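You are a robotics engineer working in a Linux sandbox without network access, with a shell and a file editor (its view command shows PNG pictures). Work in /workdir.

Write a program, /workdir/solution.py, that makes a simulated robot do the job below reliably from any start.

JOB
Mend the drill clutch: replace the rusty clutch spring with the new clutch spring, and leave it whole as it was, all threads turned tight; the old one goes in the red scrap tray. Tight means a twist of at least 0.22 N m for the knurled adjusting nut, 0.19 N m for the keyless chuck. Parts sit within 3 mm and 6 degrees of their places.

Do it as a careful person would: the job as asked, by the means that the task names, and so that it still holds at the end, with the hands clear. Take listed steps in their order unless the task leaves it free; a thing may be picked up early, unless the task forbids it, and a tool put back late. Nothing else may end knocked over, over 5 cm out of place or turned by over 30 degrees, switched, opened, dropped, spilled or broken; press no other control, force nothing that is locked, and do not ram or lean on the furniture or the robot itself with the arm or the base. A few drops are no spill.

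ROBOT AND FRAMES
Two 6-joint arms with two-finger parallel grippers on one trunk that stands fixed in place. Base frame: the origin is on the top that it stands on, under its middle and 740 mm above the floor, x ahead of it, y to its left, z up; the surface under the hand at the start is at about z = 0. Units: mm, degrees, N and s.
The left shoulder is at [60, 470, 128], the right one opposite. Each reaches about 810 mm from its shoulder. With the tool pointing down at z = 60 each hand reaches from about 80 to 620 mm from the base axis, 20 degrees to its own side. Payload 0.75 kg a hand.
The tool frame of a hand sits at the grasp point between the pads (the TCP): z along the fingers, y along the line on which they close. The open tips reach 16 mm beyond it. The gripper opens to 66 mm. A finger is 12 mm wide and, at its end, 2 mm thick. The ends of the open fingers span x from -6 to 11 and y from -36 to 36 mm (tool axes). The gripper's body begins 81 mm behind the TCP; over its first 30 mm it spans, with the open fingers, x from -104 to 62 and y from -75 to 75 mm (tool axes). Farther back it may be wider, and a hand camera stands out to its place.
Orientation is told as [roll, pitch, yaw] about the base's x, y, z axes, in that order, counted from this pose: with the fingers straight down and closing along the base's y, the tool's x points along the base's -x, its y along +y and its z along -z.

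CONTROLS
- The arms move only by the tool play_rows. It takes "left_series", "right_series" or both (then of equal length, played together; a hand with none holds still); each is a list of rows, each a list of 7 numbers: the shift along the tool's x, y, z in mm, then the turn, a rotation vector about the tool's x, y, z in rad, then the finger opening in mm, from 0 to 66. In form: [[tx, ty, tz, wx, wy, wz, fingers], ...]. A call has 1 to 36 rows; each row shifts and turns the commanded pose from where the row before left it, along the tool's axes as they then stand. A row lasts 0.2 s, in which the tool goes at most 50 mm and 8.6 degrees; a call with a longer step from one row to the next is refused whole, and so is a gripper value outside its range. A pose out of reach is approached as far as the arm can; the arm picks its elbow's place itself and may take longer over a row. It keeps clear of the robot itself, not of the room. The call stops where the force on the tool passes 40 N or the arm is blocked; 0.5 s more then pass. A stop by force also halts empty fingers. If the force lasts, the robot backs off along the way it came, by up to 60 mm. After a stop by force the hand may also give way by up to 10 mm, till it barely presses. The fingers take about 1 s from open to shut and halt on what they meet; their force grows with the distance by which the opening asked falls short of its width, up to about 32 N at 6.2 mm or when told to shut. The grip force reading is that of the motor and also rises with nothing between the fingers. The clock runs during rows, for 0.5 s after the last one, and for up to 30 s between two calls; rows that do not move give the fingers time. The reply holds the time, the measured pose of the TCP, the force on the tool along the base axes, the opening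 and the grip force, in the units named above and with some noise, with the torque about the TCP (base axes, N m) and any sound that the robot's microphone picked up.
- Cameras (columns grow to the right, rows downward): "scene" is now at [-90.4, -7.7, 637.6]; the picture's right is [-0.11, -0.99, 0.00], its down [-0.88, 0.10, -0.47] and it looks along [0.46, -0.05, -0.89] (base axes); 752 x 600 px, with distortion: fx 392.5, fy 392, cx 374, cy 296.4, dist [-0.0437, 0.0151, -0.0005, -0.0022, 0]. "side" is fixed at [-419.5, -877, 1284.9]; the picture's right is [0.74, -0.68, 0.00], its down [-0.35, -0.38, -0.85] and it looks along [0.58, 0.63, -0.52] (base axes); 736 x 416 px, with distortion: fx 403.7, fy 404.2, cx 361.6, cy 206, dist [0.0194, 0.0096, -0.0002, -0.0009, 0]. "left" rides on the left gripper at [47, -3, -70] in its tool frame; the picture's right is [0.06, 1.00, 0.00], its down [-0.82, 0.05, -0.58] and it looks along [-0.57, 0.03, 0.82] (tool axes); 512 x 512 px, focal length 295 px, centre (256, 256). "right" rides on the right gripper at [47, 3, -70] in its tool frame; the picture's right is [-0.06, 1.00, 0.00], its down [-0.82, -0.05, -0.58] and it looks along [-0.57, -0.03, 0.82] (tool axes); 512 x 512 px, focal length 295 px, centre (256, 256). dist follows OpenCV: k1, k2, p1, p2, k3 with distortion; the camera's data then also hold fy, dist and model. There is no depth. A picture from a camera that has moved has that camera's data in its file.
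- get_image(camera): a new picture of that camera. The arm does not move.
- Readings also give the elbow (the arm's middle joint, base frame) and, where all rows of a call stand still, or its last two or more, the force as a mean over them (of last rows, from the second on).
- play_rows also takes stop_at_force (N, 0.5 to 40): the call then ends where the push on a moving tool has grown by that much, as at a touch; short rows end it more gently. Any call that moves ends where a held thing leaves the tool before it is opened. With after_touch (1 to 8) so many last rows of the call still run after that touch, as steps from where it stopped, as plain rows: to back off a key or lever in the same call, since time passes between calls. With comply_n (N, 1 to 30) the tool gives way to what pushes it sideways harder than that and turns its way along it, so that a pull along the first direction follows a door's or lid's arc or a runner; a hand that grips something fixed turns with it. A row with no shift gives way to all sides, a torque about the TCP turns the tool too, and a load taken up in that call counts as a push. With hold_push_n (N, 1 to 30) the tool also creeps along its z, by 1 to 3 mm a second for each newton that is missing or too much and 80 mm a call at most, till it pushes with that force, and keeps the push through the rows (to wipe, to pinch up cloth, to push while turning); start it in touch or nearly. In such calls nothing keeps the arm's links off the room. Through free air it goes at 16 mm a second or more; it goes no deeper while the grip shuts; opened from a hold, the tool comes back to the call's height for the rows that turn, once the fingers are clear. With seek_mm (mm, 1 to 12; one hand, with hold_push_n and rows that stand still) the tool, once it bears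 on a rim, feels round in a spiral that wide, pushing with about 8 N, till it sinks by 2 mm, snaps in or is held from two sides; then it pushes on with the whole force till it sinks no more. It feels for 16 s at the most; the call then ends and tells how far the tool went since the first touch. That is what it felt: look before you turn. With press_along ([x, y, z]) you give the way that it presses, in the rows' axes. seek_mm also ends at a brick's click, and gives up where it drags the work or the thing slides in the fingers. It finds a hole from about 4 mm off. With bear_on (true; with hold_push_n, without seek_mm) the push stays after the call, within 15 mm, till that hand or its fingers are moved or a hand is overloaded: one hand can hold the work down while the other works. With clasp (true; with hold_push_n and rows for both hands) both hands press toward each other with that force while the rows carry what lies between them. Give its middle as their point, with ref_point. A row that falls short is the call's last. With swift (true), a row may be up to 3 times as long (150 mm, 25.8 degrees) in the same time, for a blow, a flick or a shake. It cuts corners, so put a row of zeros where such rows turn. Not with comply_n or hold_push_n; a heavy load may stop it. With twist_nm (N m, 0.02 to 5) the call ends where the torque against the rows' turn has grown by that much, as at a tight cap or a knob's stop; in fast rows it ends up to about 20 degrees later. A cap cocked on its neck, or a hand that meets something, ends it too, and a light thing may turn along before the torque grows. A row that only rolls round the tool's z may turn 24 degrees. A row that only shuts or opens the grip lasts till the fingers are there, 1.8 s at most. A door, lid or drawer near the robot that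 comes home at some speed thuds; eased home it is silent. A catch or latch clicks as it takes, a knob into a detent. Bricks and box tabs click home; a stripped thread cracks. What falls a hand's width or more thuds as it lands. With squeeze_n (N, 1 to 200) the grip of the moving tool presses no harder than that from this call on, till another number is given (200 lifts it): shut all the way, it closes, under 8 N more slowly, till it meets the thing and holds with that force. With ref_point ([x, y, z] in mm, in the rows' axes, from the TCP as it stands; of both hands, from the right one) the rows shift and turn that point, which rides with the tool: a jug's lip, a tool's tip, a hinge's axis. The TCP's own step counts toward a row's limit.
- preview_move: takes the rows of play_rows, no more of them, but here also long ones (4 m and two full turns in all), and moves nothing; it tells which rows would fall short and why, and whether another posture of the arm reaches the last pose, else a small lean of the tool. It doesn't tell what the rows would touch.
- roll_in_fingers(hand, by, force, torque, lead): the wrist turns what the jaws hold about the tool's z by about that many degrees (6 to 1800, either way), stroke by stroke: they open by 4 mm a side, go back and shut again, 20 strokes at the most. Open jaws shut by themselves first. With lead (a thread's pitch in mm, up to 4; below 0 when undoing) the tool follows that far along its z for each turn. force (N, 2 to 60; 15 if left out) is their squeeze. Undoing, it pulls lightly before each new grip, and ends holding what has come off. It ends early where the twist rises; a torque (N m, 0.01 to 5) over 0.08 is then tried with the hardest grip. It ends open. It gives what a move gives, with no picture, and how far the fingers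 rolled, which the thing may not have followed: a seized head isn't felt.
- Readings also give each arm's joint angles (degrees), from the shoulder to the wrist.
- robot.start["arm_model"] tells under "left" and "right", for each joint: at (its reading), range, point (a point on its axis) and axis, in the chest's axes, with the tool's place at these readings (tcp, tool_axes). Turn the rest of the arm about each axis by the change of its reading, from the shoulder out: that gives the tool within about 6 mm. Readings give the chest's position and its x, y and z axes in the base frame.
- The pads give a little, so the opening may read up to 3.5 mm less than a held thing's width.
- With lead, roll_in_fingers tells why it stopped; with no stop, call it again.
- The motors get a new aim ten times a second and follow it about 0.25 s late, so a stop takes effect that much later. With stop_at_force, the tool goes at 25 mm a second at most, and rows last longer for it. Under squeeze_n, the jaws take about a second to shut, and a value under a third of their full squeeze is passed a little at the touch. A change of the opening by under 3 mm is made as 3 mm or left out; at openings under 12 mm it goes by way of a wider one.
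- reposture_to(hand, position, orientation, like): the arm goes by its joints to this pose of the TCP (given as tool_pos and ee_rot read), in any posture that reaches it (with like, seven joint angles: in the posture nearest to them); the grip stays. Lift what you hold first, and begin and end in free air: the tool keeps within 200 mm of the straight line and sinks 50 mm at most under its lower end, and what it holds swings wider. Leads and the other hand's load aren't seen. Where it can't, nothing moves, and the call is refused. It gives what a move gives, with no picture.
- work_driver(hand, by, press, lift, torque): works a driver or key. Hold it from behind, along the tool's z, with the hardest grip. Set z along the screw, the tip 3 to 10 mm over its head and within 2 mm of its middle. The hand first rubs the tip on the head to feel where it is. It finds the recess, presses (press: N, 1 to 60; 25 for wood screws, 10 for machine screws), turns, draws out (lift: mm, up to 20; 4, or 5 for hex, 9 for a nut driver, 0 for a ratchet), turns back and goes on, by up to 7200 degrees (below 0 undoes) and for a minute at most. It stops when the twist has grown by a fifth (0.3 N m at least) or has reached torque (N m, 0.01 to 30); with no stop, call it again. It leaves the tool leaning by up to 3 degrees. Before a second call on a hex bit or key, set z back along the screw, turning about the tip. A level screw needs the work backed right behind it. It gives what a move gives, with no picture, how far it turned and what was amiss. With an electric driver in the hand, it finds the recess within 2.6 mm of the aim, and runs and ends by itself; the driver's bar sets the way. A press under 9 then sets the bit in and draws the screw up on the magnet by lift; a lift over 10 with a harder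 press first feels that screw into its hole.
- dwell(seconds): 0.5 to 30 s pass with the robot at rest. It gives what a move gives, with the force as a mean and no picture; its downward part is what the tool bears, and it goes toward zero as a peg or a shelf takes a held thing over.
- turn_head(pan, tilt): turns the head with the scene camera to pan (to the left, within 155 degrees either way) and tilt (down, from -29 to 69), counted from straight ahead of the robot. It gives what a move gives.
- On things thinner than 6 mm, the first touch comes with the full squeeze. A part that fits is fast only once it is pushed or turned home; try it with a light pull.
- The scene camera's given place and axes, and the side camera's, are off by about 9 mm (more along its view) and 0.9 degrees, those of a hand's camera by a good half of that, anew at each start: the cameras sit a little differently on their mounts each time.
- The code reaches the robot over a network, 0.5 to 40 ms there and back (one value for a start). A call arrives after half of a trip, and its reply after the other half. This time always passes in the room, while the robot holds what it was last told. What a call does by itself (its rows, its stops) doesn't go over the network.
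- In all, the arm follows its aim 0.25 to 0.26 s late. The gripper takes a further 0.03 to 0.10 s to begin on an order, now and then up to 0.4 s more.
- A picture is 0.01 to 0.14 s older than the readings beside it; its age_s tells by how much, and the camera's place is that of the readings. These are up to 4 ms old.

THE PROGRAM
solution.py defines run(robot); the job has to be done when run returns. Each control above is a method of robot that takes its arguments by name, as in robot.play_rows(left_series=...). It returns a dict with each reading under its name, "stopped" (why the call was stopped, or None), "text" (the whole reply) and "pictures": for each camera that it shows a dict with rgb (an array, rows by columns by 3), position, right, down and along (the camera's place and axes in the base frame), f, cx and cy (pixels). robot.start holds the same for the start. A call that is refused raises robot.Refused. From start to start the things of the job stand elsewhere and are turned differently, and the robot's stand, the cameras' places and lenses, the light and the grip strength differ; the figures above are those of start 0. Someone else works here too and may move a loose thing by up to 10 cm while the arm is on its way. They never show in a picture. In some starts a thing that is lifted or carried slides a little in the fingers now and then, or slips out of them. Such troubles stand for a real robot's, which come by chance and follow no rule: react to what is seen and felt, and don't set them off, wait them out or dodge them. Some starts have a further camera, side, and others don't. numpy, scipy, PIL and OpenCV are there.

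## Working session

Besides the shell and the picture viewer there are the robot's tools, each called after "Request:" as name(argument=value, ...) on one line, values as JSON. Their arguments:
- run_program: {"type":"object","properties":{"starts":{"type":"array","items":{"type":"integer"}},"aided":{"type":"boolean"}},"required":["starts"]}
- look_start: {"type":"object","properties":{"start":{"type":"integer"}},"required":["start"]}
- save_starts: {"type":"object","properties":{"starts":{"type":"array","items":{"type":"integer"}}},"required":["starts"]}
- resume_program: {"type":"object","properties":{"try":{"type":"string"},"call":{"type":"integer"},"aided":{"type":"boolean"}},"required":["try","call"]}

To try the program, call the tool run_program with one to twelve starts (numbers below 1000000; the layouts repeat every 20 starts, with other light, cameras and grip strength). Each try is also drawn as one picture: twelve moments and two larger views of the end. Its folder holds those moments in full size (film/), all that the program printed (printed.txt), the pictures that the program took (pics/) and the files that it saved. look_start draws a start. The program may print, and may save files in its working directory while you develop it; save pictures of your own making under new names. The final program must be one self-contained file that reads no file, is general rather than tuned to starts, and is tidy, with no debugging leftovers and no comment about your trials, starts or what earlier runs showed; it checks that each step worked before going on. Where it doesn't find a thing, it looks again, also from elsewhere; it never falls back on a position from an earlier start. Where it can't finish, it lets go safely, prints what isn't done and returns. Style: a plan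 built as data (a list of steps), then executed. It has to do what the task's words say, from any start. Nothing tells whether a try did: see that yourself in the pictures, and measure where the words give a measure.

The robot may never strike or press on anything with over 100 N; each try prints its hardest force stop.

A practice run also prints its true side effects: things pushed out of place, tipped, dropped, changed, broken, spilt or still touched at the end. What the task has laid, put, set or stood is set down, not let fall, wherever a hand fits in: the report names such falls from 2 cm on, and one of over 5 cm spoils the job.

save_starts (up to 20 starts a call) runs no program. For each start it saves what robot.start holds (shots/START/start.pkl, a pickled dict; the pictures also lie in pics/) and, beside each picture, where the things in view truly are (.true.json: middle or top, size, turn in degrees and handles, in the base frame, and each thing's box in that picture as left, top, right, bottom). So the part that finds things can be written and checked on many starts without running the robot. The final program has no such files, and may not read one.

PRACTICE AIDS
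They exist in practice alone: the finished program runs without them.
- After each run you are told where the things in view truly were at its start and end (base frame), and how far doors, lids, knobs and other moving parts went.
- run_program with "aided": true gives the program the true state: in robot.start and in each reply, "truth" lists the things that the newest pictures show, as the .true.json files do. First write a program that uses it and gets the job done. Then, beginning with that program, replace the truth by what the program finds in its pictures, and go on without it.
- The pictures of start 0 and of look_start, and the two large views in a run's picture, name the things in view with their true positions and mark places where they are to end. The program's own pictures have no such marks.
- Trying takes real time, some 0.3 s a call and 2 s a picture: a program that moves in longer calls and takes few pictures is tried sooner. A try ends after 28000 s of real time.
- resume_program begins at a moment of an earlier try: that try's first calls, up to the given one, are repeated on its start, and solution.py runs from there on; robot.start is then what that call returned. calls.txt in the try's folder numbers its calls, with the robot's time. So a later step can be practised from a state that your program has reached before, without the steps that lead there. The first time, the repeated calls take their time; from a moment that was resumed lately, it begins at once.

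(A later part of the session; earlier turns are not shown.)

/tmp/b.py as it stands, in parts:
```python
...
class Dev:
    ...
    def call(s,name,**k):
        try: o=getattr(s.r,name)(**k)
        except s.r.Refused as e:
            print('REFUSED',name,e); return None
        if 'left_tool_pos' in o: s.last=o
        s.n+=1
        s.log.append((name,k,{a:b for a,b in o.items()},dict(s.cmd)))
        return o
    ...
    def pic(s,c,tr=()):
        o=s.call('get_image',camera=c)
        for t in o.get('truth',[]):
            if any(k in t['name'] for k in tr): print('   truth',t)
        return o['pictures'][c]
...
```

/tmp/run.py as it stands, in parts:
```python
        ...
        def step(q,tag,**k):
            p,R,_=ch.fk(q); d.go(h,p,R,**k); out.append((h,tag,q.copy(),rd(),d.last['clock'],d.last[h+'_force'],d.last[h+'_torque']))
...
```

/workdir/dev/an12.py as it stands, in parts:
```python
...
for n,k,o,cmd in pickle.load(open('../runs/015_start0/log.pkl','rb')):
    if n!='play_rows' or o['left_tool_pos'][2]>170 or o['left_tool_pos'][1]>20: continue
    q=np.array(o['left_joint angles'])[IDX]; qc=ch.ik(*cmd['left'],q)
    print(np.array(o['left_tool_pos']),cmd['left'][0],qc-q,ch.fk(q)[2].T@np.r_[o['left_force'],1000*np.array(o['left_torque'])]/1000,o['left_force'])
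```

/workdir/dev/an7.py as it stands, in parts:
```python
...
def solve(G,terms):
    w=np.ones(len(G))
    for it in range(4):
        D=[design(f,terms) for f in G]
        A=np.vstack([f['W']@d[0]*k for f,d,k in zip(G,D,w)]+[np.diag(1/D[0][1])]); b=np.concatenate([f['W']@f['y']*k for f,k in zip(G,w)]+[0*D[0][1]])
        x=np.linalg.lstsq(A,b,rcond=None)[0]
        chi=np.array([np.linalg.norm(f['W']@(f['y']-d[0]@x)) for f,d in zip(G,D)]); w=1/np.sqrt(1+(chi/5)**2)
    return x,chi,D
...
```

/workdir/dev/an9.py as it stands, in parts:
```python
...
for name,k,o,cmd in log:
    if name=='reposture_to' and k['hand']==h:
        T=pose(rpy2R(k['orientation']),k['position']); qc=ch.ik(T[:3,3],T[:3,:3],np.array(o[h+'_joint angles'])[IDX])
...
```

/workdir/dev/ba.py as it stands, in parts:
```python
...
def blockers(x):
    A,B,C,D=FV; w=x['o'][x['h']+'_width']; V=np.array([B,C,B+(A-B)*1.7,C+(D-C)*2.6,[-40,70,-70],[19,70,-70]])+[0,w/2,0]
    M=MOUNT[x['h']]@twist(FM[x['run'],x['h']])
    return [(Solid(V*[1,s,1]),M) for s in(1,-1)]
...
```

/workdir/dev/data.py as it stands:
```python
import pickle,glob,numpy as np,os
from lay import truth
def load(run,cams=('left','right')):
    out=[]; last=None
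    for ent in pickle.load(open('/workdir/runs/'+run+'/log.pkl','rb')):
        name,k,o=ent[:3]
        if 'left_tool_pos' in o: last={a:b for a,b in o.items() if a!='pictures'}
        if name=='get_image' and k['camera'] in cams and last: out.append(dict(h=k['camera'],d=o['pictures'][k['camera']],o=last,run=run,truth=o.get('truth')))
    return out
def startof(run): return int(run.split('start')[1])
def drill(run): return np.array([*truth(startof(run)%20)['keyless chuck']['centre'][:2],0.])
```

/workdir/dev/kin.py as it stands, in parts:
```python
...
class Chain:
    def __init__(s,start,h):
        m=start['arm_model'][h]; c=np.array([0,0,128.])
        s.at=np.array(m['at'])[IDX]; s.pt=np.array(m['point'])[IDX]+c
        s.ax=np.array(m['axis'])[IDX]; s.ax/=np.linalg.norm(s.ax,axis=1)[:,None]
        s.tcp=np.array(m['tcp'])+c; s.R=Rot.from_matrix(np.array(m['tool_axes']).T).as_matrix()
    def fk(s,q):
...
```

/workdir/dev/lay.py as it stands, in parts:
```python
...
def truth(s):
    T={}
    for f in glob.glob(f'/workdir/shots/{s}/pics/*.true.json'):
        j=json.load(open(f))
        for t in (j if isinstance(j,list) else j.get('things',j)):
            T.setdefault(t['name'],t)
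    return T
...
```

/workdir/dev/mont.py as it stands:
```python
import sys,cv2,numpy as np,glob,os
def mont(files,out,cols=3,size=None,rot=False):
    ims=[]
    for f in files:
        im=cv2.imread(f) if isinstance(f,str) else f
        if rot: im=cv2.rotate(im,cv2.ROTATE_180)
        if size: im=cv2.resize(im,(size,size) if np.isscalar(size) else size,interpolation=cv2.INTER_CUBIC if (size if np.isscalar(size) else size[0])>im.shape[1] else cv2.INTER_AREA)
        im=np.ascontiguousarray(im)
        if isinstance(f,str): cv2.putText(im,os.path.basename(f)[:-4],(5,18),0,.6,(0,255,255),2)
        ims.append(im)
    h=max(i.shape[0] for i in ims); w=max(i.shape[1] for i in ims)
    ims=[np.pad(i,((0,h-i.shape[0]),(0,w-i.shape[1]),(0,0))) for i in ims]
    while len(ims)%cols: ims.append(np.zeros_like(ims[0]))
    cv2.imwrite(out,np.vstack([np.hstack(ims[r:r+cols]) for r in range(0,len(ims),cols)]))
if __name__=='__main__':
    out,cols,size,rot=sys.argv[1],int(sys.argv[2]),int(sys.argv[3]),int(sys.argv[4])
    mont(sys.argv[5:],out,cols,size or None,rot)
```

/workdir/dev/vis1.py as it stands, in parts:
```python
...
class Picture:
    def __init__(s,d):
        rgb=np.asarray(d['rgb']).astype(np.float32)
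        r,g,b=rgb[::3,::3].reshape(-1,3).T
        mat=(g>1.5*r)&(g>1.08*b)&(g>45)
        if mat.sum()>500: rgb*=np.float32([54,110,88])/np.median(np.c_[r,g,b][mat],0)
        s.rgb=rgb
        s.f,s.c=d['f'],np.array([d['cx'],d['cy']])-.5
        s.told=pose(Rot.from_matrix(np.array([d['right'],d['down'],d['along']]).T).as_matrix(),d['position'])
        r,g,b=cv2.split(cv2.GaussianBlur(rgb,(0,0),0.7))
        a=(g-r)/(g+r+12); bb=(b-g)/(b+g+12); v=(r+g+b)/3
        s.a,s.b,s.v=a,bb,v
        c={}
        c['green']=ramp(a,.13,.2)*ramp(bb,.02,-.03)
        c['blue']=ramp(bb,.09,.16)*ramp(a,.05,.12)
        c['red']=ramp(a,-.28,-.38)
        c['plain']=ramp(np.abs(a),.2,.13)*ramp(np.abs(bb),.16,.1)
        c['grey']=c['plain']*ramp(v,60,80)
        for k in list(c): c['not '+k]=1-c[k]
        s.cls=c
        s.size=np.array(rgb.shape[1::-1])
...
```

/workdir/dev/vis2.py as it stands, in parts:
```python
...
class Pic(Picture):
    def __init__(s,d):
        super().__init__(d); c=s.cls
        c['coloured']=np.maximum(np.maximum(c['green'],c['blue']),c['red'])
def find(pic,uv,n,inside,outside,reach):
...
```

```bash
cd /workdir/src; cat > a_geom.py <<'E'
"""Replace the clutch spring of a drill that stands clamped with its chuck upward.

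The drill's plate and clamps are the landmark: every hand picture that shows them refines a
model of that arm and its camera. Lengths are in mm, joint angles in degrees, and poses are
4 x 4 matrices in the base frame.
"""
from dataclasses import dataclass, field
from itertools import product

import cv2
import numpy as np
from scipy.spatial import ConvexHull
from scipy.spatial.transform import Rotation


class Failure(Exception):
    """A step cannot be finished."""


class Mishap(Failure):
    """A step went wrong in a way that a new attempt may mend."""


# ---------------------------------------------------------------- geometry

UP = np.array([0.0, 0.0, 1.0])
FINGERS_DOWN = np.diag([-1.0, 1.0, -1.0])


def pose(rot=np.eye(3), pos=(0, 0, 0)):
    out = np.eye(4)
    out[:3, :3], out[:3, 3] = rot, pos
    return out


def shift(x=0.0, y=0.0, z=0.0):
    return pose(pos=(x, y, z))


def turn(axes, degrees):
    return pose(Rotation.from_euler(axes, degrees, degrees=True).as_matrix())


def from_axes(axes, pos):
    return pose(Rotation.from_matrix(np.transpose(axes)).as_matrix(), pos)


def inverse(frame):
    return pose(frame[:3, :3].T, -frame[:3, :3].T @ frame[:3, 3])


def apply(frame, points):
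    return np.asarray(points, float) @ frame[:3, :3].T + frame[:3, 3]


def motion(step):
    """The pose for a shift followed by a rotation vector."""
    return pose(Rotation.from_rotvec(step[3:]).as_matrix(), step[:3])


def step_between(first, second):
    change = inverse(first) @ second
    return np.r_[change[:3, 3], Rotation.from_matrix(change[:3, :3]).as_rotvec()]


def adjoint(frame):
    rot = frame[:3, :3]
    return np.block([[rot, np.cross(frame[:3, 3], rot.T).T], [np.zeros((3, 3)), rot]])


def bearing(vector):
    return np.degrees(np.arctan2(vector[1], vector[0]))


def heading(frame):
    """The direction of a frame about the vertical, taken from its y axis."""
    return bearing(frame[:3, 1]) - 90


def tilt(frame):
    return np.degrees(np.arccos(min(1.0, abs(frame[2, 2]))))


def wrap(degrees):
    return (degrees + 180) % 360 - 180


def ramp(value, zero, one):
    return np.clip((value - zero) / (one - zero), 0, 1)


def grid(*ranges):
    return np.array(list(product(*ranges)), float)


def circle(radius, z, count=36):
    angle = np.arange(count) * 2 * np.pi / count
    return np.c_[radius * np.cos(angle), radius * np.sin(angle), np.full(count, z)]


def lathe(*profile):
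    return np.vstack([circle(radius, z) for radius, z in profile])


def block(xs, ys, zs, corner=0.0):
    """The vertices of a box with rounded upright edges and a chamfered top."""
    angles = np.radians(np.add.outer([0, 90, 180, 270], [0, 30, 60, 90])).ravel()
    rays = np.c_[np.cos(angles), np.sin(angles)]
    (x0, x1), (y0, y1) = np.add(xs, [corner, -corner]), np.add(ys, [corner, -corner])
    centres = np.repeat([[x1, y1], [x0, y1], [x0, y0], [x1, y0]], 4, axis=0)
    levels = (zs[0], corner), (zs[1] - 1, corner), (zs[1], corner - 1)
    return np.vstack([np.c_[centres + radius * rays, np.full(16, z)] for z, radius in levels])


class Solid:
    """A convex body, with the colours on both sides of its outline if that is to be traced."""

    def __init__(self, vertices, colours=None):
        self.vertices, self.colours = np.asarray(vertices, float), colours
        self.faces = np.unique(ConvexHull(self.vertices).equations.round(4), axis=0)

    def hides(self, eye, points, grow=1.0):
        gap = self.faces[:, :3] @ eye + self.faces[:, 3] - grow
        rate = (points - eye) @ self.faces[:, :3].T
        crossing = -gap / np.where(np.abs(rate) < 1e-9, 1e-9, rate)
        enters = np.where(rate < 0, crossing, 0).max(1)
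        leaves = np.where(rate < 0, np.inf, crossing).min(1)
        return (enters < leaves) & (enters < 0.985)

    def outline(self, eye, spacing):
        """Points and tangents on the silhouette, the given angle apart as seen from the eye."""
        rays = self.vertices - eye
        rays /= np.linalg.norm(rays, axis=1)[:, None]
        ahead = rays.mean(0) / np.linalg.norm(rays.mean(0))
        across = np.cross(ahead, np.eye(3)[np.abs(ahead).argmin()])
        flat = np.c_[rays @ across, rays @ np.cross(ahead, across)]
        flat /= np.maximum(rays @ ahead, 0.02)[:, None]
        first = cv2.convexHull((1000 * flat).astype(np.float32), returnPoints=False).ravel()
        second = np.roll(first, -1)
        lengths = np.linalg.norm(rays[first] - rays[second], axis=1)
        starts = np.r_[0, np.cumsum(lengths)]
        along = np.arange(spacing / 2, starts[-1], spacing)
        side = np.searchsorted(starts, along) - 1
        tangents = self.vertices[second[side]] - self.vertices[first[side]]
        share = (along - starts[side]) / lengths[side]
        return self.vertices[first[side]] + tangents * share[:, None], tangents


E
cat > b_models.py <<'E'
# ---------------------------------------------------------------- what the things look like

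# The drill's own frame has its origin on the bench under the spindle, and x along the handle.
DRILL = [
    Solid(block((-57.2, 193.4), (-70.2, 70.2), (0, 9.8), 4.9), ('grey', 'green')),
    Solid(block((-21.6, 21.6), (37.5, 50.9), (9.8, 91.7), 1.5), ('blue', 'not blue')),
    Solid(block((-21.6, 21.6), (-50.9, -37.5), (9.8, 91.7), 1.5), ('blue', 'not blue')),
    Solid(lathe((26, 15), (31, 60), (31.5, 110), (26, 134))),
    Solid(lathe((26.5, 134), (26.5, 173), (21, 219), (12, 232), (5, 237))),
    Solid(block((20, 146), (-19, 19), (40, 92), 3)),
    Solid(block((30, 58), (-8, 8), (90, 112), 3)),
    Solid(block((141, 176), (-34, 34), (10, 122), 8)),
]
SPINDLE_TOP = 183.0
EDGE_BIAS = {'grey': 0.5, 'blue': 0.3, 'plain': 0.0}

# Marks are groups of points and the colour that a picture should show there.
DRILL_MARKS = [
    ('red', grid([158], [-18, 18], [75, 105])),
    ('red', grid([-12, 12], [0], [95, 112])),
    ('blue', grid([-10, 10], [-44, 44], [60, 84])),
    ('grey', grid([-44, 45, 90, 135, 180], [-58, 58], [10])),
    ('green', np.r_[grid([-45, 20, 90, 180], [-88, 88], [0]), grid([-75, 212], [-50, 50], [0])]),
    ('plain', grid([0], [0], [155, 175, 200, 222])),
]
SCRAP_TRAY_MARKS = [
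    ('red', grid([-45, 0, 45], [-55, 0, 55], [14])),
    ('not red', np.r_[grid([-72, 72], [-50, 0, 50], [14]), grid([-40, 0, 40], [-82, 82], [14])]),
    ('green', grid([-76, 76], [-86, 86], [0])),
]
SPARES_TRAY_MARKS = [
    ('blue', grid([-36, 0, 36], [-46, -23, 23, 46], [8])),
    ('not blue', np.r_[grid([-58, 58], [-40, 0, 40], [8]), grid([-30, 0, 30], [-68, 68], [8])]),
    ('green', grid([-60, 60], [-70, 70], [0])),
]
TRAY_FLOOR = 4.0

# One finger's silhouette in the tool frame, with y counted from its pad.
FINGER = np.array([[-19.75, 5.1, -35], [-1.14, -0.09, 16], [9.16, 0.11, 16], [14.6, 16, -15]])
FINGER_BODY = Solid([*FINGER[1:3], [-33, 8.7, -70], [23, 41, -64], [-36, 70, -70], [23, 70, -70]])
PALM = grid([-104, -50, 0, 62], [-75, -38, 0, 38, 75], [-81])


@dataclass(eq=False)
class Part:
    """A round part, described upright with its foot at the origin."""
    name: str
    profile: tuple      # (radius, z) of its outside
    rims: tuple         # (radius, z) of the circles that show as edges
    face: tuple         # colour, radius and z of a band on its top
    seat: float         # z of its foot when the drill is whole
    tips: float         # z of the fingertips on it in a grip
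    squeeze: float
    entered: float = 0  # z of its foot when it lies loose on the spindle
    pitch: float = 0
    turns: float = 0
    tight: float = 0
    body: Solid = field(init=False)

    def __post_init__(self):
        self.body = Solid(lathe(*self.profile))
        self.radius, self.height = np.max(self.profile, axis=0)


CHUCK = Part('chuck', ((20, 0), (20.8, 17), (20.8, 44), (11, 58), (5, 63)),
             ((20, 0), (20.3, 44.5), (18, 46), (10.5, 58)), ('plain', 9, 58),
             seat=174, tips=14, squeeze=40, entered=179, pitch=1.27, turns=4, tight=0.19)
COLLAR = Part('collar', ((26.5, 0), (26.5, 35), (26, 39)),
              ((26.3, 0), (26, 39), (9, 39)), ('plain', 17, 39),
              seat=134, tips=6, squeeze=40, entered=135)
NUT = Part('adjusting nut', ((19.8, 0), (19.8, 12)),
           ((19.6, 0), (19.6, 12), (11.5, 12)), ('brass', 15.5, 12),
           seat=156, tips=2.5, squeeze=40, entered=168, pitch=2, turns=6, tight=0.22)
SPRING_SHAPE = ((16, 0), (16, 15)), ((15.5, 1), (15.8, 14), (12.8, 14))
OLD_SPRING = Part('rusty spring', *SPRING_SHAPE, ('rust', 14.3, 14),
                  seat=140, tips=4, squeeze=15, entered=140)
NEW_SPRING = Part('new spring', *SPRING_SHAPE, ('grey', 14.3, 14),
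                  seat=140, tips=4, squeeze=15, entered=140)


E
cat > c_vision.py <<'E'
# ---------------------------------------------------------------- pictures

class Picture:
    """A picture with its colours balanced on the green mat and sorted into classes."""

    def __init__(self, data):
        rgb = np.asarray(data['rgb'], np.float32).copy()
        red, green, blue = rgb[::3, ::3].reshape(-1, 3).T
        mat = (green > 1.5 * red) & (green > 1.08 * blue) & (green > 45)
        if mat.sum() > 500:
            rgb *= np.float32([54, 110, 88]) / np.median(np.c_[red, green, blue][mat], axis=0)
        red, green, blue = cv2.split(cv2.GaussianBlur(rgb, (0, 0), 0.7))
        cool, bluish = (green - red) / (green + red + 12), (blue - green) / (blue + green + 12)
        plain = ramp(np.abs(cool), 0.2, 0.13) * ramp(np.abs(bluish), 0.16, 0.1)
        classes = {
            'green': ramp(cool, 0.13, 0.2) * ramp(bluish, 0.02, -0.03),
            'blue': ramp(bluish, 0.09, 0.16) * ramp(cool, 0.05, 0.12),
            'red': ramp(cool, -0.28, -0.38),
            'brass': ramp(bluish, -0.2, -0.3) * ramp(cool, -0.3, -0.22),
            'rust': ramp(cool, -0.12, -0.18) * ramp(cool, -0.46, -0.38),
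            'plain': plain,
            'grey': plain * ramp((red + green + blue) / 3, 60, 80),
        }
        classes['coloured'] = np.max([classes[name] for name in ('green', 'blue', 'red')], axis=0)
        self.classes = {**classes, **{'not ' + name: 1 - c for name, c in classes.items()}}
        self.rgb, self.cool = rgb, cool
        self.size = np.array(rgb.shape[1::-1])
        self.focal = np.array([data['f'], data.get('fy', data['f'])], float)
        self.centre = np.array([data['cx'], data['cy']]) - 0.5
        self.distortion = data.get('dist')
        self.pose = from_axes([data['right'], data['down'], data['along']], data['position'])
        self.blockers = []  # solids in front of the scene, each with its pose in camera axes

    def project(self, points):
        """Pixels of points that are given in the camera's axes."""
        flat = np.clip(points[..., :2] / np.maximum(points[..., 2:], 1e-3), -3, 3)
        if self.distortion is not None:
            k1, k2, p1, p2 = self.distortion[:4]
            x, y = flat[..., :1], flat[..., 1:]
            r2 = x * x + y * y
            flat = (flat * (1 + k1 * r2 + k2 * r2 * r2 + 2 * p1 * y + 2 * p2 * x)
                    + r2 * np.array([p2, p1]))
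        return self.centre + self.focal * flat

    def within(self, pixels):
        return ((pixels > 3) & (pixels < self.size - 4)).all(-1)

    def sample(self, image, pixels):
        """Interpolate an image at a table of pixels."""
        return cv2.remap(image, pixels.astype(np.float32), None, cv2.INTER_LINEAR,
                         borderMode=cv2.BORDER_REPLICATE)

    def shows(self, colour, points, unseen=0.0):
        """How far the pixels of points in the base frame belong to a colour class."""
        pixels = self.project(apply(inverse(self.pose), points))
        x, y = np.moveaxis(np.clip(pixels.round().astype(int), 0, self.size - 1), -1, 0)
        return np.where(self.within(pixels), self.classes[colour][y, x], unseen)

    def unblocked(self, points):
        free = self.within(self.project(points))
        for solid, frame in self.blockers:
            back = np.linalg.inv(frame)
            free &= ~solid.hides(back[:3, 3], apply(back, points), 1.5)
        return free

    def normals(self, points, tangents):
        along = self.project(points + 1e-3 * tangents) - self.project(points)
        return along[:, ::-1] * [1, -1] / (np.linalg.norm(along, axis=1)[:, None] + 1e-12)

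    def trace(self, pixels, normals, colours, reach):
        """Find the border of two colours along each normal; tell where, and whether it is."""
        offsets = np.arange(-reach - 4, reach + 5)
        lines = pixels[:, None] + normals[:, None] * offsets[:, None]
        inner, outer = (self.sample(self.classes[colour], lines) for colour in colours)
        gate = ((inner[:, :-8] + inner[:, 1:-7] + inner[:, 2:-6])
                * (outer[:, 6:-2] + outer[:, 7:-1] + outer[:, 8:]) / 9)
        shades = self.sample(self.rgb, lines)
        jump = np.linalg.norm(shades[:, 5:-3] - shades[:, 3:-5], axis=2)
        jump /= jump.max(1, keepdims=True) + 1e-6
        merit = (gate > 0.6) * (gate + 0.5 * jump) * (1 - 0.3 * np.abs(offsets[4:-4]) / reach)
        found = pixels + normals * offsets[4:-4][merit.argmax(1)][:, None]
        image = 100 * self.cool if colours[0] == 'grey' else self.rgb
        for _ in range(2):
            lines = found[:, None] + normals[:, None] * np.arange(-3.5, 3.6, 0.5)[:, None]
            shades = np.atleast_3d(self.sample(image, lines))
            shades = shades - shades[:, :3].mean(1, keepdims=True)
            span = shades[:, -3:].mean(1, keepdims=True)
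            crossed = np.clip((shades * span).sum(2) / ((span * span).sum(2) + 1e-6), 0, 1)
            found = found + normals * 0.5 * (0.5 - crossed[:, 2:-2]).sum(1, keepdims=True)
        return found - normals * EDGE_BIAS[colours[0]], (merit.max(1) > 0) & self.within(found)

    def edge_tensor(self, blur):
        smooth = cv2.GaussianBlur(np.sqrt(self.rgb), (0, 0), blur)
        dx, dy = (cv2.Sobel(smooth, -1, *order, scale=blur / 8) for order in ((1, 0), (0, 1)))
        return np.dstack([(dx * dx).sum(2), (dx * dy).sum(2), (dy * dy).sum(2)])


def search(picture, marks, places, yaws=(0,)):
    """The score and pose of the best among these places and yaws for a thing's marks."""
    best = 0.0, None
    for yaw in yaws:
        scores = np.mean([
            picture.shows(colour, places[:, None] + apply(turn('z', yaw), points), 0.3).mean(1)
            for colour, points in marks], axis=0)
        if best[1] is None or scores.max() > best[0]:
            best = scores.max(), shift(*places[scores.argmax()]) @ turn('z', yaw)
    return best


def places_near(centre, reach, spacing):
    offsets = np.arange(-reach, reach + spacing / 2, spacing)
    return centre + grid(offsets, offsets, [0])


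def drill_curves(picture, camera):
    """The visible outlines of the plate and clamps for a camera in the drill's frame."""
    eye = camera[:3, 3]
    for solid in DRILL:
        if solid.colours:
            points, tangents = solid.outline(eye, 4 / picture.focal[0])
            seen = picture.unblocked(apply(inverse(camera), points))
            for other in DRILL:
                if other is not solid:
                    seen &= ~other.hides(eye, points)
            yield points[seen], tangents[seen], solid.colours


def finger_curves(opening):
    """The outlines of both fingers in the tool frame."""
    shares = np.linspace(0, 0.95, 30), np.linspace(0.2, 0.8, 5), np.linspace(0.08, 1, 22)
    for side in 1, -1:
        corners = (FINGER + [0, opening / 2, 0]) * [1, side, 1]
        for start, run, share in zip(corners, np.diff(corners, axis=0), shares):
            tangents = np.tile(run * side, (len(share), 1))
            yield start + run * share[:, None], tangents, ('plain', 'coloured')


@dataclass
class Fix:
    """A measured camera pose, its information matrix, and the edge points behind it."""
    camera: np.ndarray
    information: np.ndarray
    support: int
    expected: int


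def fit_camera(picture, curves, guess, reaches, spread=(15, 0.1)):
    """Move the camera from a guess till the curves for that camera lie on their edges."""
    prior = np.diag(np.repeat(spread, 3) ** -2.0)
    camera = guess
    for reach in reaches:
        matches, expected = [], 0
        for points, tangents, colours in curves(camera):
            if len(points):
                local = apply(inverse(camera), points)
                normals = picture.normals(local, tangents @ camera[:3, :3])
                found, good = picture.trace(picture.project(local), normals, colours, reach)
                matches.append(np.c_[points, found, normals][good])
                expected += len(points)
        if sum(map(len, matches)) < 12:
            return Fix(guess, np.zeros((6, 6)), 0, expected)
        points, found, normals = np.split(np.vstack(matches), [3, 5], axis=1)
        for sweep in range(5):
            local = apply(inverse(camera), points)
            miss = ((picture.project(local) - found) * normals).sum(1)
            slope = np.c_[normals, -(normals * local[:, :2]).sum(1) / local[:, 2]]
            slope *= picture.focal[0] / local[:, 2:]
            jacobian = -np.c_[slope, np.cross(local, slope)]
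            weight = (1 + (miss / max(0.6, reach / (2 + sweep))) ** 2) ** -2 * 40 / (1 + reach ** 2)
            information = jacobian.T @ (jacobian * weight[:, None])
            pull = jacobian.T @ (weight * miss) + prior @ step_between(guess, camera)
            camera = camera @ motion(-np.linalg.solve(information + prior, pull))
    return Fix(camera, information, int((np.abs(miss) < 1).sum()), expected)


def fit_camera_widely(picture, curves, guess, swing):
    """Fit from several guesses, turned by up to swing (rad), and keep the best supported."""
    turns = (0, 0), (swing, 0), (-swing, 0), (0, swing), (0, -swing)
    return max((fit_camera(picture, curves, guess @ motion(np.r_[0, 0, 0, by, 0]),
                           (24, 16, 10, 6, 4, 3)) for by in turns), key=lambda fix: fix.support)


def fit_part(picture, part, guess, slack):
    """Match a part's rims and outline near a guess of its pose in the camera's axes.

    slack limits the search along the part's x, y and z, and in degrees about its y.
    Returns the mean edge strength (0 to 1) and the pose.
    """
    slack = np.array(slack, float)
    pixel = np.linalg.norm(guess[:3, 3]) / picture.focal[0]
    best, reach, quality = np.zeros(4), slack, 0.0
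    for blur in 2.4, 1.4, 0.9:
        placed = guess @ shift(*best[:3]) @ turn('y', best[3])
        eye = inverse(placed)[:3, 3]
        points = np.vstack([circle(radius, z, 48) for radius, z in part.rims])
        tangents = np.cross(UP, points)
        seen = ~part.body.hides(eye, points, -0.7)
        flanks, runs = part.body.outline(eye, 0.02)
        steep = np.abs(runs[:, 2]) > 5
        points, tangents = np.r_[points[seen], flanks[steep]], np.r_[tangents[seen], runs[steep]]
        seen = picture.unblocked(apply(placed, points))
        if seen.sum() < 20:
            return 0.0, guess
        points = points[seen]
        nx, ny = picture.normals(apply(placed, points), tangents[seen] @ placed[:3, :3].T).T
        across, along = np.c_[nx * nx, 2 * nx * ny, ny * ny], np.c_[ny * ny, -2 * nx * ny, nx * nx]
        spacing = blur ** 1.5 * pixel * np.array([0.8, 0.8, 1.2, 2.5])
        counts = np.minimum(np.ceil(reach / spacing), 20)
        trials = best + grid(*(np.arange(-n, n + 1) for n in counts)) * reach / np.maximum(counts, 1)
        tensor, scores = picture.edge_tensor(blur), []
        for batch in np.array_split(trials, len(trials) // 1000 + 1):
            rots = Rotation.from_rotvec(np.radians(batch[:, 3:]) * [0, 1, 0]).as_matrix()
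            moved = points @ rots.transpose(0, 2, 1) + batch[:, None, :3]
            edges = picture.sample(tensor, picture.project(apply(guess, moved)))
            strong, weak = (np.sqrt(np.abs((edges * way).sum(2))) for way in (across, along))
            strength = np.maximum(strong - weak, 0)
            scores.append((strength / (strength + 0.4)).mean(1))
        scores = np.concatenate(scores)
        favoured = scores - 0.01 * ((trials / np.maximum(slack, 1)) ** 2).sum(1)
        best, quality = trials[favoured.argmax()], scores[favoured.argmax()]
        reach = np.minimum(slack, 1.3 * spacing)
    return quality, guess @ shift(*best[:3]) @ turn('y', best[3])


E
cat > d_arm.py <<'E'
# ---------------------------------------------------------------- the arms

MOVING_JOINTS = [0, 1, 3, 4, 5, 6]
FINGERTIPS = np.array([0.0, 0.0, 16.0])
STRETCH = 598.0  # the longest useful distance from shoulder to wrist
ROLL_LIMIT = 172.0
WIDE_OPEN = 66.0
STIFFNESS = np.array([3000, 3700, 3500, 3000, 4000, np.inf])  # N mm per degree

# The arm model's unknowns: joint offsets, the shoulder's place and lean, the camera's mount.
MODEL_SPREAD = np.r_[4, 2, 2, 5, 2, 3, 15, 15, 4, np.radians([0.6, 0.6, 0.3]),
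                     4, 4, 4, np.radians([0.6] * 3)]


class Arm:
    """One arm: its true pose as calibrated from pictures, and moves that allow for its play."""

    def __init__(self, cell, side):
        start, sign = cell.robot.start, 1 if side == 'left' else -1
        model = start['arm_model'][side]
        chest = from_axes(start['chest axes'], start['chest position'])
        self.cell, self.side = cell, side
        self.zero = np.take(model['at'], MOVING_JOINTS)
        self.pivots = apply(chest, np.array(model['point'])[MOVING_JOINTS])
        self.axes = np.array(model['axis'])[MOVING_JOINTS] @ chest[:3, :3].T
        self.axes /= np.linalg.norm(self.axes, axis=1)[:, None]
        self.zero_tool = chest @ from_axes(model['tool_axes'], model['tcp'])
        self.shoulder = self.pivots[1]
        self.hand_length = np.linalg.norm(self.zero_tool[:3, 3] - self.pivots[4])
        self.design_mount = shift(47.2, -2.9 * sign, -70.2) @ turn('xyz', [-35.1, 0, 90 - 3.45 * sign])
        self.model = np.zeros(18)
        self.drill_fixes, self.finger_fixes = [], []
        self.read(start)
        self.aim, self.in_step = self.joints, False
        self.sag = np.zeros(6)
        self.opening = self.width
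        self.part = self.hold = None  # what is in the fingers, and its pose in the tool frame

    # Kinematics

    def forward(self, joints):
        """The nominal tool pose, and its Jacobian in the tool's axes per degree."""
        rots = Rotation.from_rotvec(self.axes * np.radians(joints - self.zero)[:, None]).as_matrix()
        link, axes, pivots = np.eye(4), [], []
        for rot, axis, pivot in zip(rots, self.axes, self.pivots):
            axes.append(link[:3, :3] @ axis)
            pivots.append(apply(link, pivot))
            link = link @ pose(rot, pivot - rot @ pivot)
        tool = link @ self.zero_tool
        rates = np.cross(axes, tool[:3, 3] - pivots) @ tool[:3, :3], axes @ tool[:3, :3]
        return tool, np.radians(np.hstack(rates).T)

    def backward(self, target, seed):
        joints, scale = np.array(seed, float), np.repeat([1, 200], 3)
        for _ in range(40):
            tool, jacobian = self.forward(joints)
            jacobian *= scale[:, None]
            change = np.linalg.solve(jacobian.T @ jacobian + 1e-3 * np.eye(6),
                                     jacobian.T @ (scale * step_between(tool, target)))
            joints += change * min(1, 12 / (np.abs(change).max() + 1e-9))
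            if np.abs(change).max() < 1e-3:
                break
        return joints

    @property
    def stand(self):
        return shift(*self.shoulder) @ motion(self.model[6:12]) @ shift(*-self.shoulder)

    @property
    def mount(self):
        return self.design_mount @ motion(self.model[12:])

    def tool_at(self, joints):
        return self.stand @ self.forward(joints + self.model[:6])[0]

    @property
    def tool(self):
        return self.tool_at(self.joints)

    @property
    def point(self):
        """What is steered, in the tool frame: the foot of a held part, else the fingertips."""
        return FINGERTIPS if self.part is None else self.hold[:3, 3]

    def azimuth(self, position):
        return bearing(position - apply(self.stand, self.shoulder))

    def reaches(self, target):
        wrist = apply(inverse(self.stand) @ target, [0, 0, -self.hand_length])
        return np.linalg.norm(wrist - self.shoulder) < STRETCH

    def hand_pose(self, tips, roll=0.0, lean=0.0):
        """The tool pose with the fingertips at a place, rolled, and leaning outward."""
        return (shift(*tips) @ turn('z', self.azimuth(tips)) @ turn('y', -lean) @ turn('z', roll)
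                @ pose(FINGERS_DOWN) @ shift(*-FINGERTIPS))

    def joints_for(self, target):
        """The joint readings for a tool pose, which leans outward if it is out of reach."""
        point = apply(target, self.point)
        azimuth = self.azimuth(point)
        pivot = shift(*point) @ turn('z', azimuth)
        for lean in np.arange(0, 60, 0.5):
            leaning = pivot @ turn('y', -lean) @ inverse(pivot) @ target
            if self.reaches(leaning):
                seed = [azimuth * self.axes[0, 2], 0, 80, 0, 85, wrap(heading(target) - azimuth)]
                return self.backward(inverse(self.stand) @ leaning, seed) - self.model[:6]
        raise Failure(f'the {self.side} arm does not reach {point.round()}')

    # Calibration

    def calibrate(self):
        """Fit the arm's model to all camera fixes, trusting those from like postures most."""
        def weights(fix, mm, degrees):
            floor = np.diag(np.repeat([mm, np.radians(degrees)], 3) ** -2.0)
            return floor - floor @ np.linalg.solve(fix.information + floor, floor)

        for _ in range(3):
            terms, mount, stand = [], self.mount, self.stand
            for fix in self.finger_fixes:
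                terms.append((np.eye(6, 18, 12), step_between(mount, fix.camera),
                              weights(fix, 0.3, 0.2)))
            for joints, fix in self.drill_fixes:
                tool, rates = self.forward(joints + self.model[:6])
                camera = stand @ tool @ mount
                apart = np.linalg.norm((joints - self.joints) * [1, 1, 0.7, 1, 0.7, 0.15])
                jacobian = np.c_[adjoint(inverse(mount)) @ rates,
                                 adjoint(inverse(camera) @ shift(*self.shoulder)), np.eye(6)]
                terms.append((jacobian, step_between(camera, fix.camera),
                              weights(fix, 0.3 + 0.015 * apart, 0.07 + 0.003 * apart)))
            normal, pull = np.diag(MODEL_SPREAD ** -2), -self.model / MODEL_SPREAD ** 2
            for jacobian, miss, weight in terms:
                weight = weight / np.sqrt(1 + miss @ weight @ miss / 12)
                normal += jacobian.T @ weight @ jacobian
                pull += jacobian.T @ weight @ miss
            self.model += np.linalg.solve(normal, pull)

    def look(self):
        """Take a picture, and learn from the fingers and the drill in it."""
        picture = self.cell.picture(self.side)
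        if self.part is None and len(self.finger_fixes) < 6:
            self.learn_fingers(picture)
        view = inverse(self.mount)
        picture.blockers = [(FINGER_BODY, view @ np.diag([1, side, 1, 1]) @ shift(y=self.width / 2))
                            for side in (1, -1)]
        held = [] if self.part is None else [(self.part.body, view @ self.hold)]
        picture.blockers += held
        picture.pose = self.tool @ self.mount
        self.learn_drill(picture)
        picture.pose = self.tool @ self.mount
        del picture.blockers[2:]
        return picture

    def learn_fingers(self, picture):
        def curves(_):
            return finger_curves(self.width)

        if self.finger_fixes:
            fix = fit_camera(picture, curves, self.mount, (8, 5, 3), (4, 0.01))
        else:
            fix = fit_camera(picture, curves, self.mount, (40, 28, 18, 10, 5, 3), (4, 0.01))
        note('fingers', fix.support) #DEV
        if fix.support > 45:
            self.finger_fixes.append(fix)
            self.calibrate()

    def learn_drill(self, picture):
        drill = self.cell.drill
        if drill is None:
            return
        if self.drill_fixes:
            fix = fit_camera(picture, lambda camera: drill_curves(picture, camera),
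                             inverse(drill) @ picture.pose,
                             (16, 10, 6, 4, 3) if len(self.drill_fixes) < 4 else (7, 4, 3))
        else:
            fix = sight_drill(picture, places_near(drill[:3, 3], 72, 12),
                              heading(drill) + np.arange(-16, 17, 8))
        note('drill', fix.support, fix.expected, lambda: fixerr(self, drill @ fix.camera, picture)) #DEV
        if fix.support > max(40, 0.55 * fix.expected):
            fix.camera = drill @ fix.camera
            self.drill_fixes.append((self.joints, fix))
            self.calibrate()

    # Readings and commands

    def read(self, reply):
        told = turn('xyz', reply[self.side + '_ee_rot']) @ pose(FINGERS_DOWN)
        told[:3, 3] = reply[self.side + '_tool_pos']
        self.joints = self.backward(told, np.take(reply[self.side + '_joint angles'], MOVING_JOINTS))
        self.width = reply[self.side + '_width']
        self.twist = reply[self.side + '_torque'][2]

    def send(self, rows, **options):
        """Play rows; returns why they were stopped, or None."""
        for first in range(0, len(rows), 36):
            series = np.array(rows[first:first + 36], float).tolist()
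            reply = self.cell.call('play_rows', **{self.side + '_series': series}, **options)
            if reply['stopped'] or 'short by' in reply['text']:
                self.aim, self.in_step = self.joints, False
                return reply['stopped'] or 'out of reach'
        return None

    def get_in_step(self):
        """Rows build on the commanded pose, which a stop leaves unknown: set it outright."""
        if not self.in_step:
            self.aim = self.aim_for(self.joints, self.joints)[0]
            tool = self.forward(self.aim)[0]
            angles = Rotation.from_matrix(tool[:3, :3] @ FINGERS_DOWN).as_euler('xyz', degrees=True)
            self.cell.call('reposture_to', hand=self.side, position=tool[:3, 3].tolist(),
                           orientation=angles.tolist(), like=np.insert(self.aim, 2, 0).tolist())
            self.in_step = True

    def aim_for(self, goal, now, push=0.0):
        """The command that brings the sagging, sticking joints to a goal and then pushes down."""
        tool, jacobian = self.forward(goal)
        far = (np.linalg.norm((tool[:3, 3] - self.shoulder)[:2]) - 400) / 100
        droop = np.array([0, -0.88 - 0.25 * far, -0.49 - 0.06 * far, 0, 0.04, 0])
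        play = np.array([0.19, 0.74 + 0.19 * far, 0.47, 0.2, 0.25, 0.2])
        lead = play * np.clip((goal - now) / [0.05, 0.1, 0.15, 0.08, 0.3, 0.1], -1, 1)
        load = np.degrees(jacobian[:3].T @ (-push * tool[2, :3])) / STIFFNESS
        aim = goal + droop + self.sag + lead + load
        aim[5] = np.clip(aim[5], -ROLL_LIMIT, ROLL_LIMIT)
        return aim, lead

    def rows_to(self, aim):
        """The rows from the present command to a new one."""
        first, last = self.forward(self.aim)[0], self.forward(aim)[0]
        count = int(max(np.linalg.norm(last[:3, 3] - first[:3, 3]) / 45,
                        np.abs(aim - self.aim)[3:].sum() / 8,
                        np.degrees(np.linalg.norm(step_between(first, last)[3:])) / 8)) + 1
        tools = [self.forward(joints)[0] for joints in np.linspace(self.aim, aim, count + 1)]
        self.aim = aim
        return [[*step_between(*pair), self.opening] for pair in zip(tools, tools[1:])]

    def move(self, *targets, pace=30.0, push=0.0):
        """Go along straight lines through tool poses, at a pace in mm a row."""
        self.get_in_step()
        rows, now = [], self.joints
        for target in targets:
            begin, goal = now, self.joints_for(target)
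            ends = [self.forward(joints)[0][:3, 3] for joints in (begin, goal)]
            count = int(np.linalg.norm(ends[1] - ends[0]) / pace) + 1
            for share in np.arange(1, count + 1) / count:
                joints = begin + (goal - begin) * share
                tool = self.forward(joints)[0]
                tool[:3, 3] = ends[0] + (ends[1] - ends[0]) * share
                joints = self.backward(tool, joints)
                rows += self.rows_to(self.aim_for(joints, now, push)[0])
                now = joints
        rows += [[0] * 6 + [self.opening]] * (len(rows) > 2)
        stop = self.send(rows)
        if stop:
            raise Mishap(f'the {self.side} arm was stopped: {stop}')
        return now

    def miss(self, target):
        return apply(self.tool, self.point) - apply(target, self.point)

    def settle(self, target, within=0.7, height=1.2, tries=5):
        """Correct the pose in free air till the steered point is on its target."""
        for attempt in range(tries):
            miss = self.miss(target)
            askew = np.abs(self.joints_for(target) - self.joints)[3:].max()
            if np.hypot(*miss[:2]) < within and abs(miss[2]) < height and askew < 1.5:
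                break
            goal = self.move(target)
            self.sag = np.clip(self.sag + 0.35 * (goal - self.joints), -0.6, 0.6)
        note('settle', attempt, self.miss(target)) #DEV

    def roll(self, degrees, rise=0.0, **options):
        """Turn the wrist anticlockwise as seen from above; returns why it stopped, or None."""
        count = int(abs(degrees) / 21) + 1
        row = [0, 0, -rise / count, 0, 0, -np.radians(degrees / count), self.opening]
        self.aim = self.backward(self.forward(self.aim + np.eye(6)[5] * degrees)[0] @ shift(z=-rise),
                                 self.aim + np.eye(6)[5] * degrees)
        return self.send([row] * count, **options)

    def fingers(self, opening, **options):
        self.opening = opening
        self.send([[0] * 6 + [opening]], **options)


def sight_drill(picture, places, yaws):
    """Search for the drill by its colours, then fix the camera in the drill's frame."""
    _, rough = search(picture, DRILL_MARKS, places, yaws)
    return fit_camera_widely(picture, lambda camera: drill_curves(picture, camera),
                             inverse(rough) @ picture.pose, 0.03)


E
cat > ../dev/lib.py <<'E'
import sys,pickle,glob,os,time
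import numpy as np
np.set_printoptions(precision=2,suppress=True,linewidth=200)
for _f in sorted(glob.glob('/workdir/src/[a-e]_*.py')): exec(compile(open(_f).read(),_f,'exec'))
VERB=False
def note(*a):
    if VERB: print('   ',*[x for x in a if not callable(x)])
from mont import mont
from lay import truth
from data import load
def start(s): return pickle.load(open('/workdir/shots/%d/start.pkl'%s,'rb'))
class FakeCell:
    def __init__(s,st):
        class R: start=st
        s.robot=R; s.drill=None
    def picture(s,side): return Picture(s.data)
def overlay(pic,sets,k=1,rot=True,crop=None):
    im=cv2.resize((255*np.clip(pic.rgb[:,:,::-1]/255,0,1)**.75).astype(np.uint8),None,fx=k,fy=k,interpolation=cv2.INTER_CUBIC)
    for uv,col in sets:
        for p in uv: cv2.circle(im,tuple(int(v) for v in np.round((p+.5)*k-.5)),1,col,-1)
    if crop is not None:
        c,r=crop; im=cv2.getRectSubPix(im,(2*r,2*r),tuple(float(v*k) for v in c))
    return cv2.rotate(im,cv2.ROTATE_180) if rot else im
def rims(pic,part,T):
    P=np.vstack([circle(r,z,48) for r,z in part.rims]); P=P[~part.body.hides(inverse(T)[:3,3],P,-.7)]
    return pic.project(apply(T,P))
E
cd ../dev; cat > t1.py <<'E'
from lib import *
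for s in range(20):
    st=start(s); T=truth(s); pic=Picture(st['pictures']['scene']); t=time.time()
    sc,r=search(pic,DRILL_MARKS,grid(range(0,561,12),range(-360,361,12),[0]),range(0,360,12)); t1=time.time()
    f=fit_camera_widely(pic,lambda c:drill_curves(pic,c),inverse(r)@pic.pose,.02); d=pic.pose@inverse(f.camera)
    s2,r2=search(pic,SCRAP_TRAY_MARKS,grid(range(0,561,10),range(-500,501,10),[0]),range(0,180,15))
    s3,r3=search(pic,SPARES_TRAY_MARKS,grid(range(0,561,10),range(-500,501,10),[0]),range(0,180,15))
    D=np.array(T['keyless chuck']['centre'][:2])
    print(s,round(sc,2),r[:2,3]-D,round(heading(r)),f.support,f.expected,d[:2,3]-D,round(d[2,3]),round(heading(d),1),round(tilt(d),1),'|',round(s2,2),r2[:2,3]-D-[10,-200],round(s3,2),r3[:2,3]-T['clutch spring']['centre'][:2],'t %.1f %.1f'%(t1-t,time.time()-t1))
E
python3 t1.py
```

```text
0 0.91 [-2.  0.] 0 124 135 [12.31 -5.28] 2 -0.5 0.7 | 1.0 [ 10. -10.] 1.0 [ 5. -1.] t 0.5 0.7
1 0.84 [-4.  4.] 0 96 99 [9.41 1.81] 10 0.7 0.5 | 1.0 [ 20. -10.] 1.0 [10.  3.] t 0.5 0.6
2 0.84 [0. 8.] 0 96 105 [ 7.52 12.15] 1 0.4 0.4 | 1.0 [ 0. 10.] 0.96 [ 0. 22.] t 0.5 0.6
3 0.88 [-12.   2.] 0 133 140 [-0.95  0.38] -1 0.5 0.4 | 1.0 [-10.   0.] 1.0 [-2.  1.] t 0.6 0.7
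4 0.84 [20. 12.] 0 107 116 [-0.01 10.62] 17 0.3 0.3 | 1.0 [10.  0.] 0.99 [ 0. 19.] t 0.6 0.7
5 0.84 [-24.  -4.] 0 81 87 [-9.36 -4.95] -15 -0.3 0.9 | 1.0 [-20.   0.] 1.0 [-16. -15.] t 0.6 0.7
6 0.66 [-46.  50.] 0 27 58 [-41.84  50.4 ] 1 0.5 0.5 | 1.0 [-40.  50.] 1.0 [-38.  43.] t 0.5 0.7
7 0.79 [-48.  10.] 0 36 67 [-35.24  12.79] 18 0.2 0.7 | 1.0 [-30.  10.] 0.99 [-35.  17.] t 0.5 0.7
8 0.81 [ 8. 40.] 0 52 71 [15.48 35.73] 4 0.8 0.8 | 0.76 [ 40. 240.] 0.89 [23. 44.] t 0.5 0.6
9 0.86 [ 0. -8.] 0 106 115 [ 5.57 -3.93] 11 0.6 0.8 | 1.0 [ 20. -10.] 1.0 [-1. -4.] t 0.6 0.7
10 0.89 [-14.  10.] 0 113 116 [-2.83 10.04] 6 0.5 0.7 | 1.0 [-10.  10.] 1.0 [ 0. 16.] t 0.6 0.7
11 0.86 [-24.  -4.] 0 79 87 [-14.66   1.22] 7 -0.3 0.7 | 1.0 [-20. -10.] 0.98 [-12.   1.] t 0.6 0.7
12 0.89 [  8. -14.] 0 88 94 [ 19.1  -13.91] -9 -0.2 1.8 | 1.0 [ 10. -20.] 1.0 [  4. -26.] t 0.6 0.7
13 0.9 [-16. -24.] 0 113 122 [ -7.33 -20.42] -4 -0.7 1.1 | 1.0 [-20. -20.] 1.0 [-12. -26.] t 0.6 0.6
14 0.87 [-12.  12.] 0 118 126 [1.47 8.3 ] -5 -0.3 0.5 | 1.0 [-10.  10.] 1.0 [-4.  2.] t 0.5 0.7
15 0.91 [-26.   0.] 0 115 125 [-0.79  0.7 ] -1 0.3 0.3 | 1.0 [-10.   0.] 1.0 [-8.  1.] t 0.6 0.7
16 0.77 [ 22. -26.] 0 51 72 [ 19.87 -15.01] 15 0.5 0.7 | 1.0 [ 40. -20.] 1.0 [ 26. -14.] t 0.5 0.6
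17 0.67 [-14. -38.] 0 27 61 [ -1.16 -14.74] -12 0.5 0.7 | 0.92 [-10. -30.] 0.76 [ -7. -24.] t 0.5 0.6
18 0.9 [-12.  -4.] 0 104 112 [ 4.38 -4.05] 1 0.6 0.7 | 1.0 [  0. -10.] 1.0 [ 2. -2.] t 0.5 0.7
19 0.91 [-12.   0.] 0 127 142 [9.22 5.22] 13 -0.2 1.0 | 1.0 [ 10. -10.] 1.0 [10. 12.] t 0.6 0.8
```

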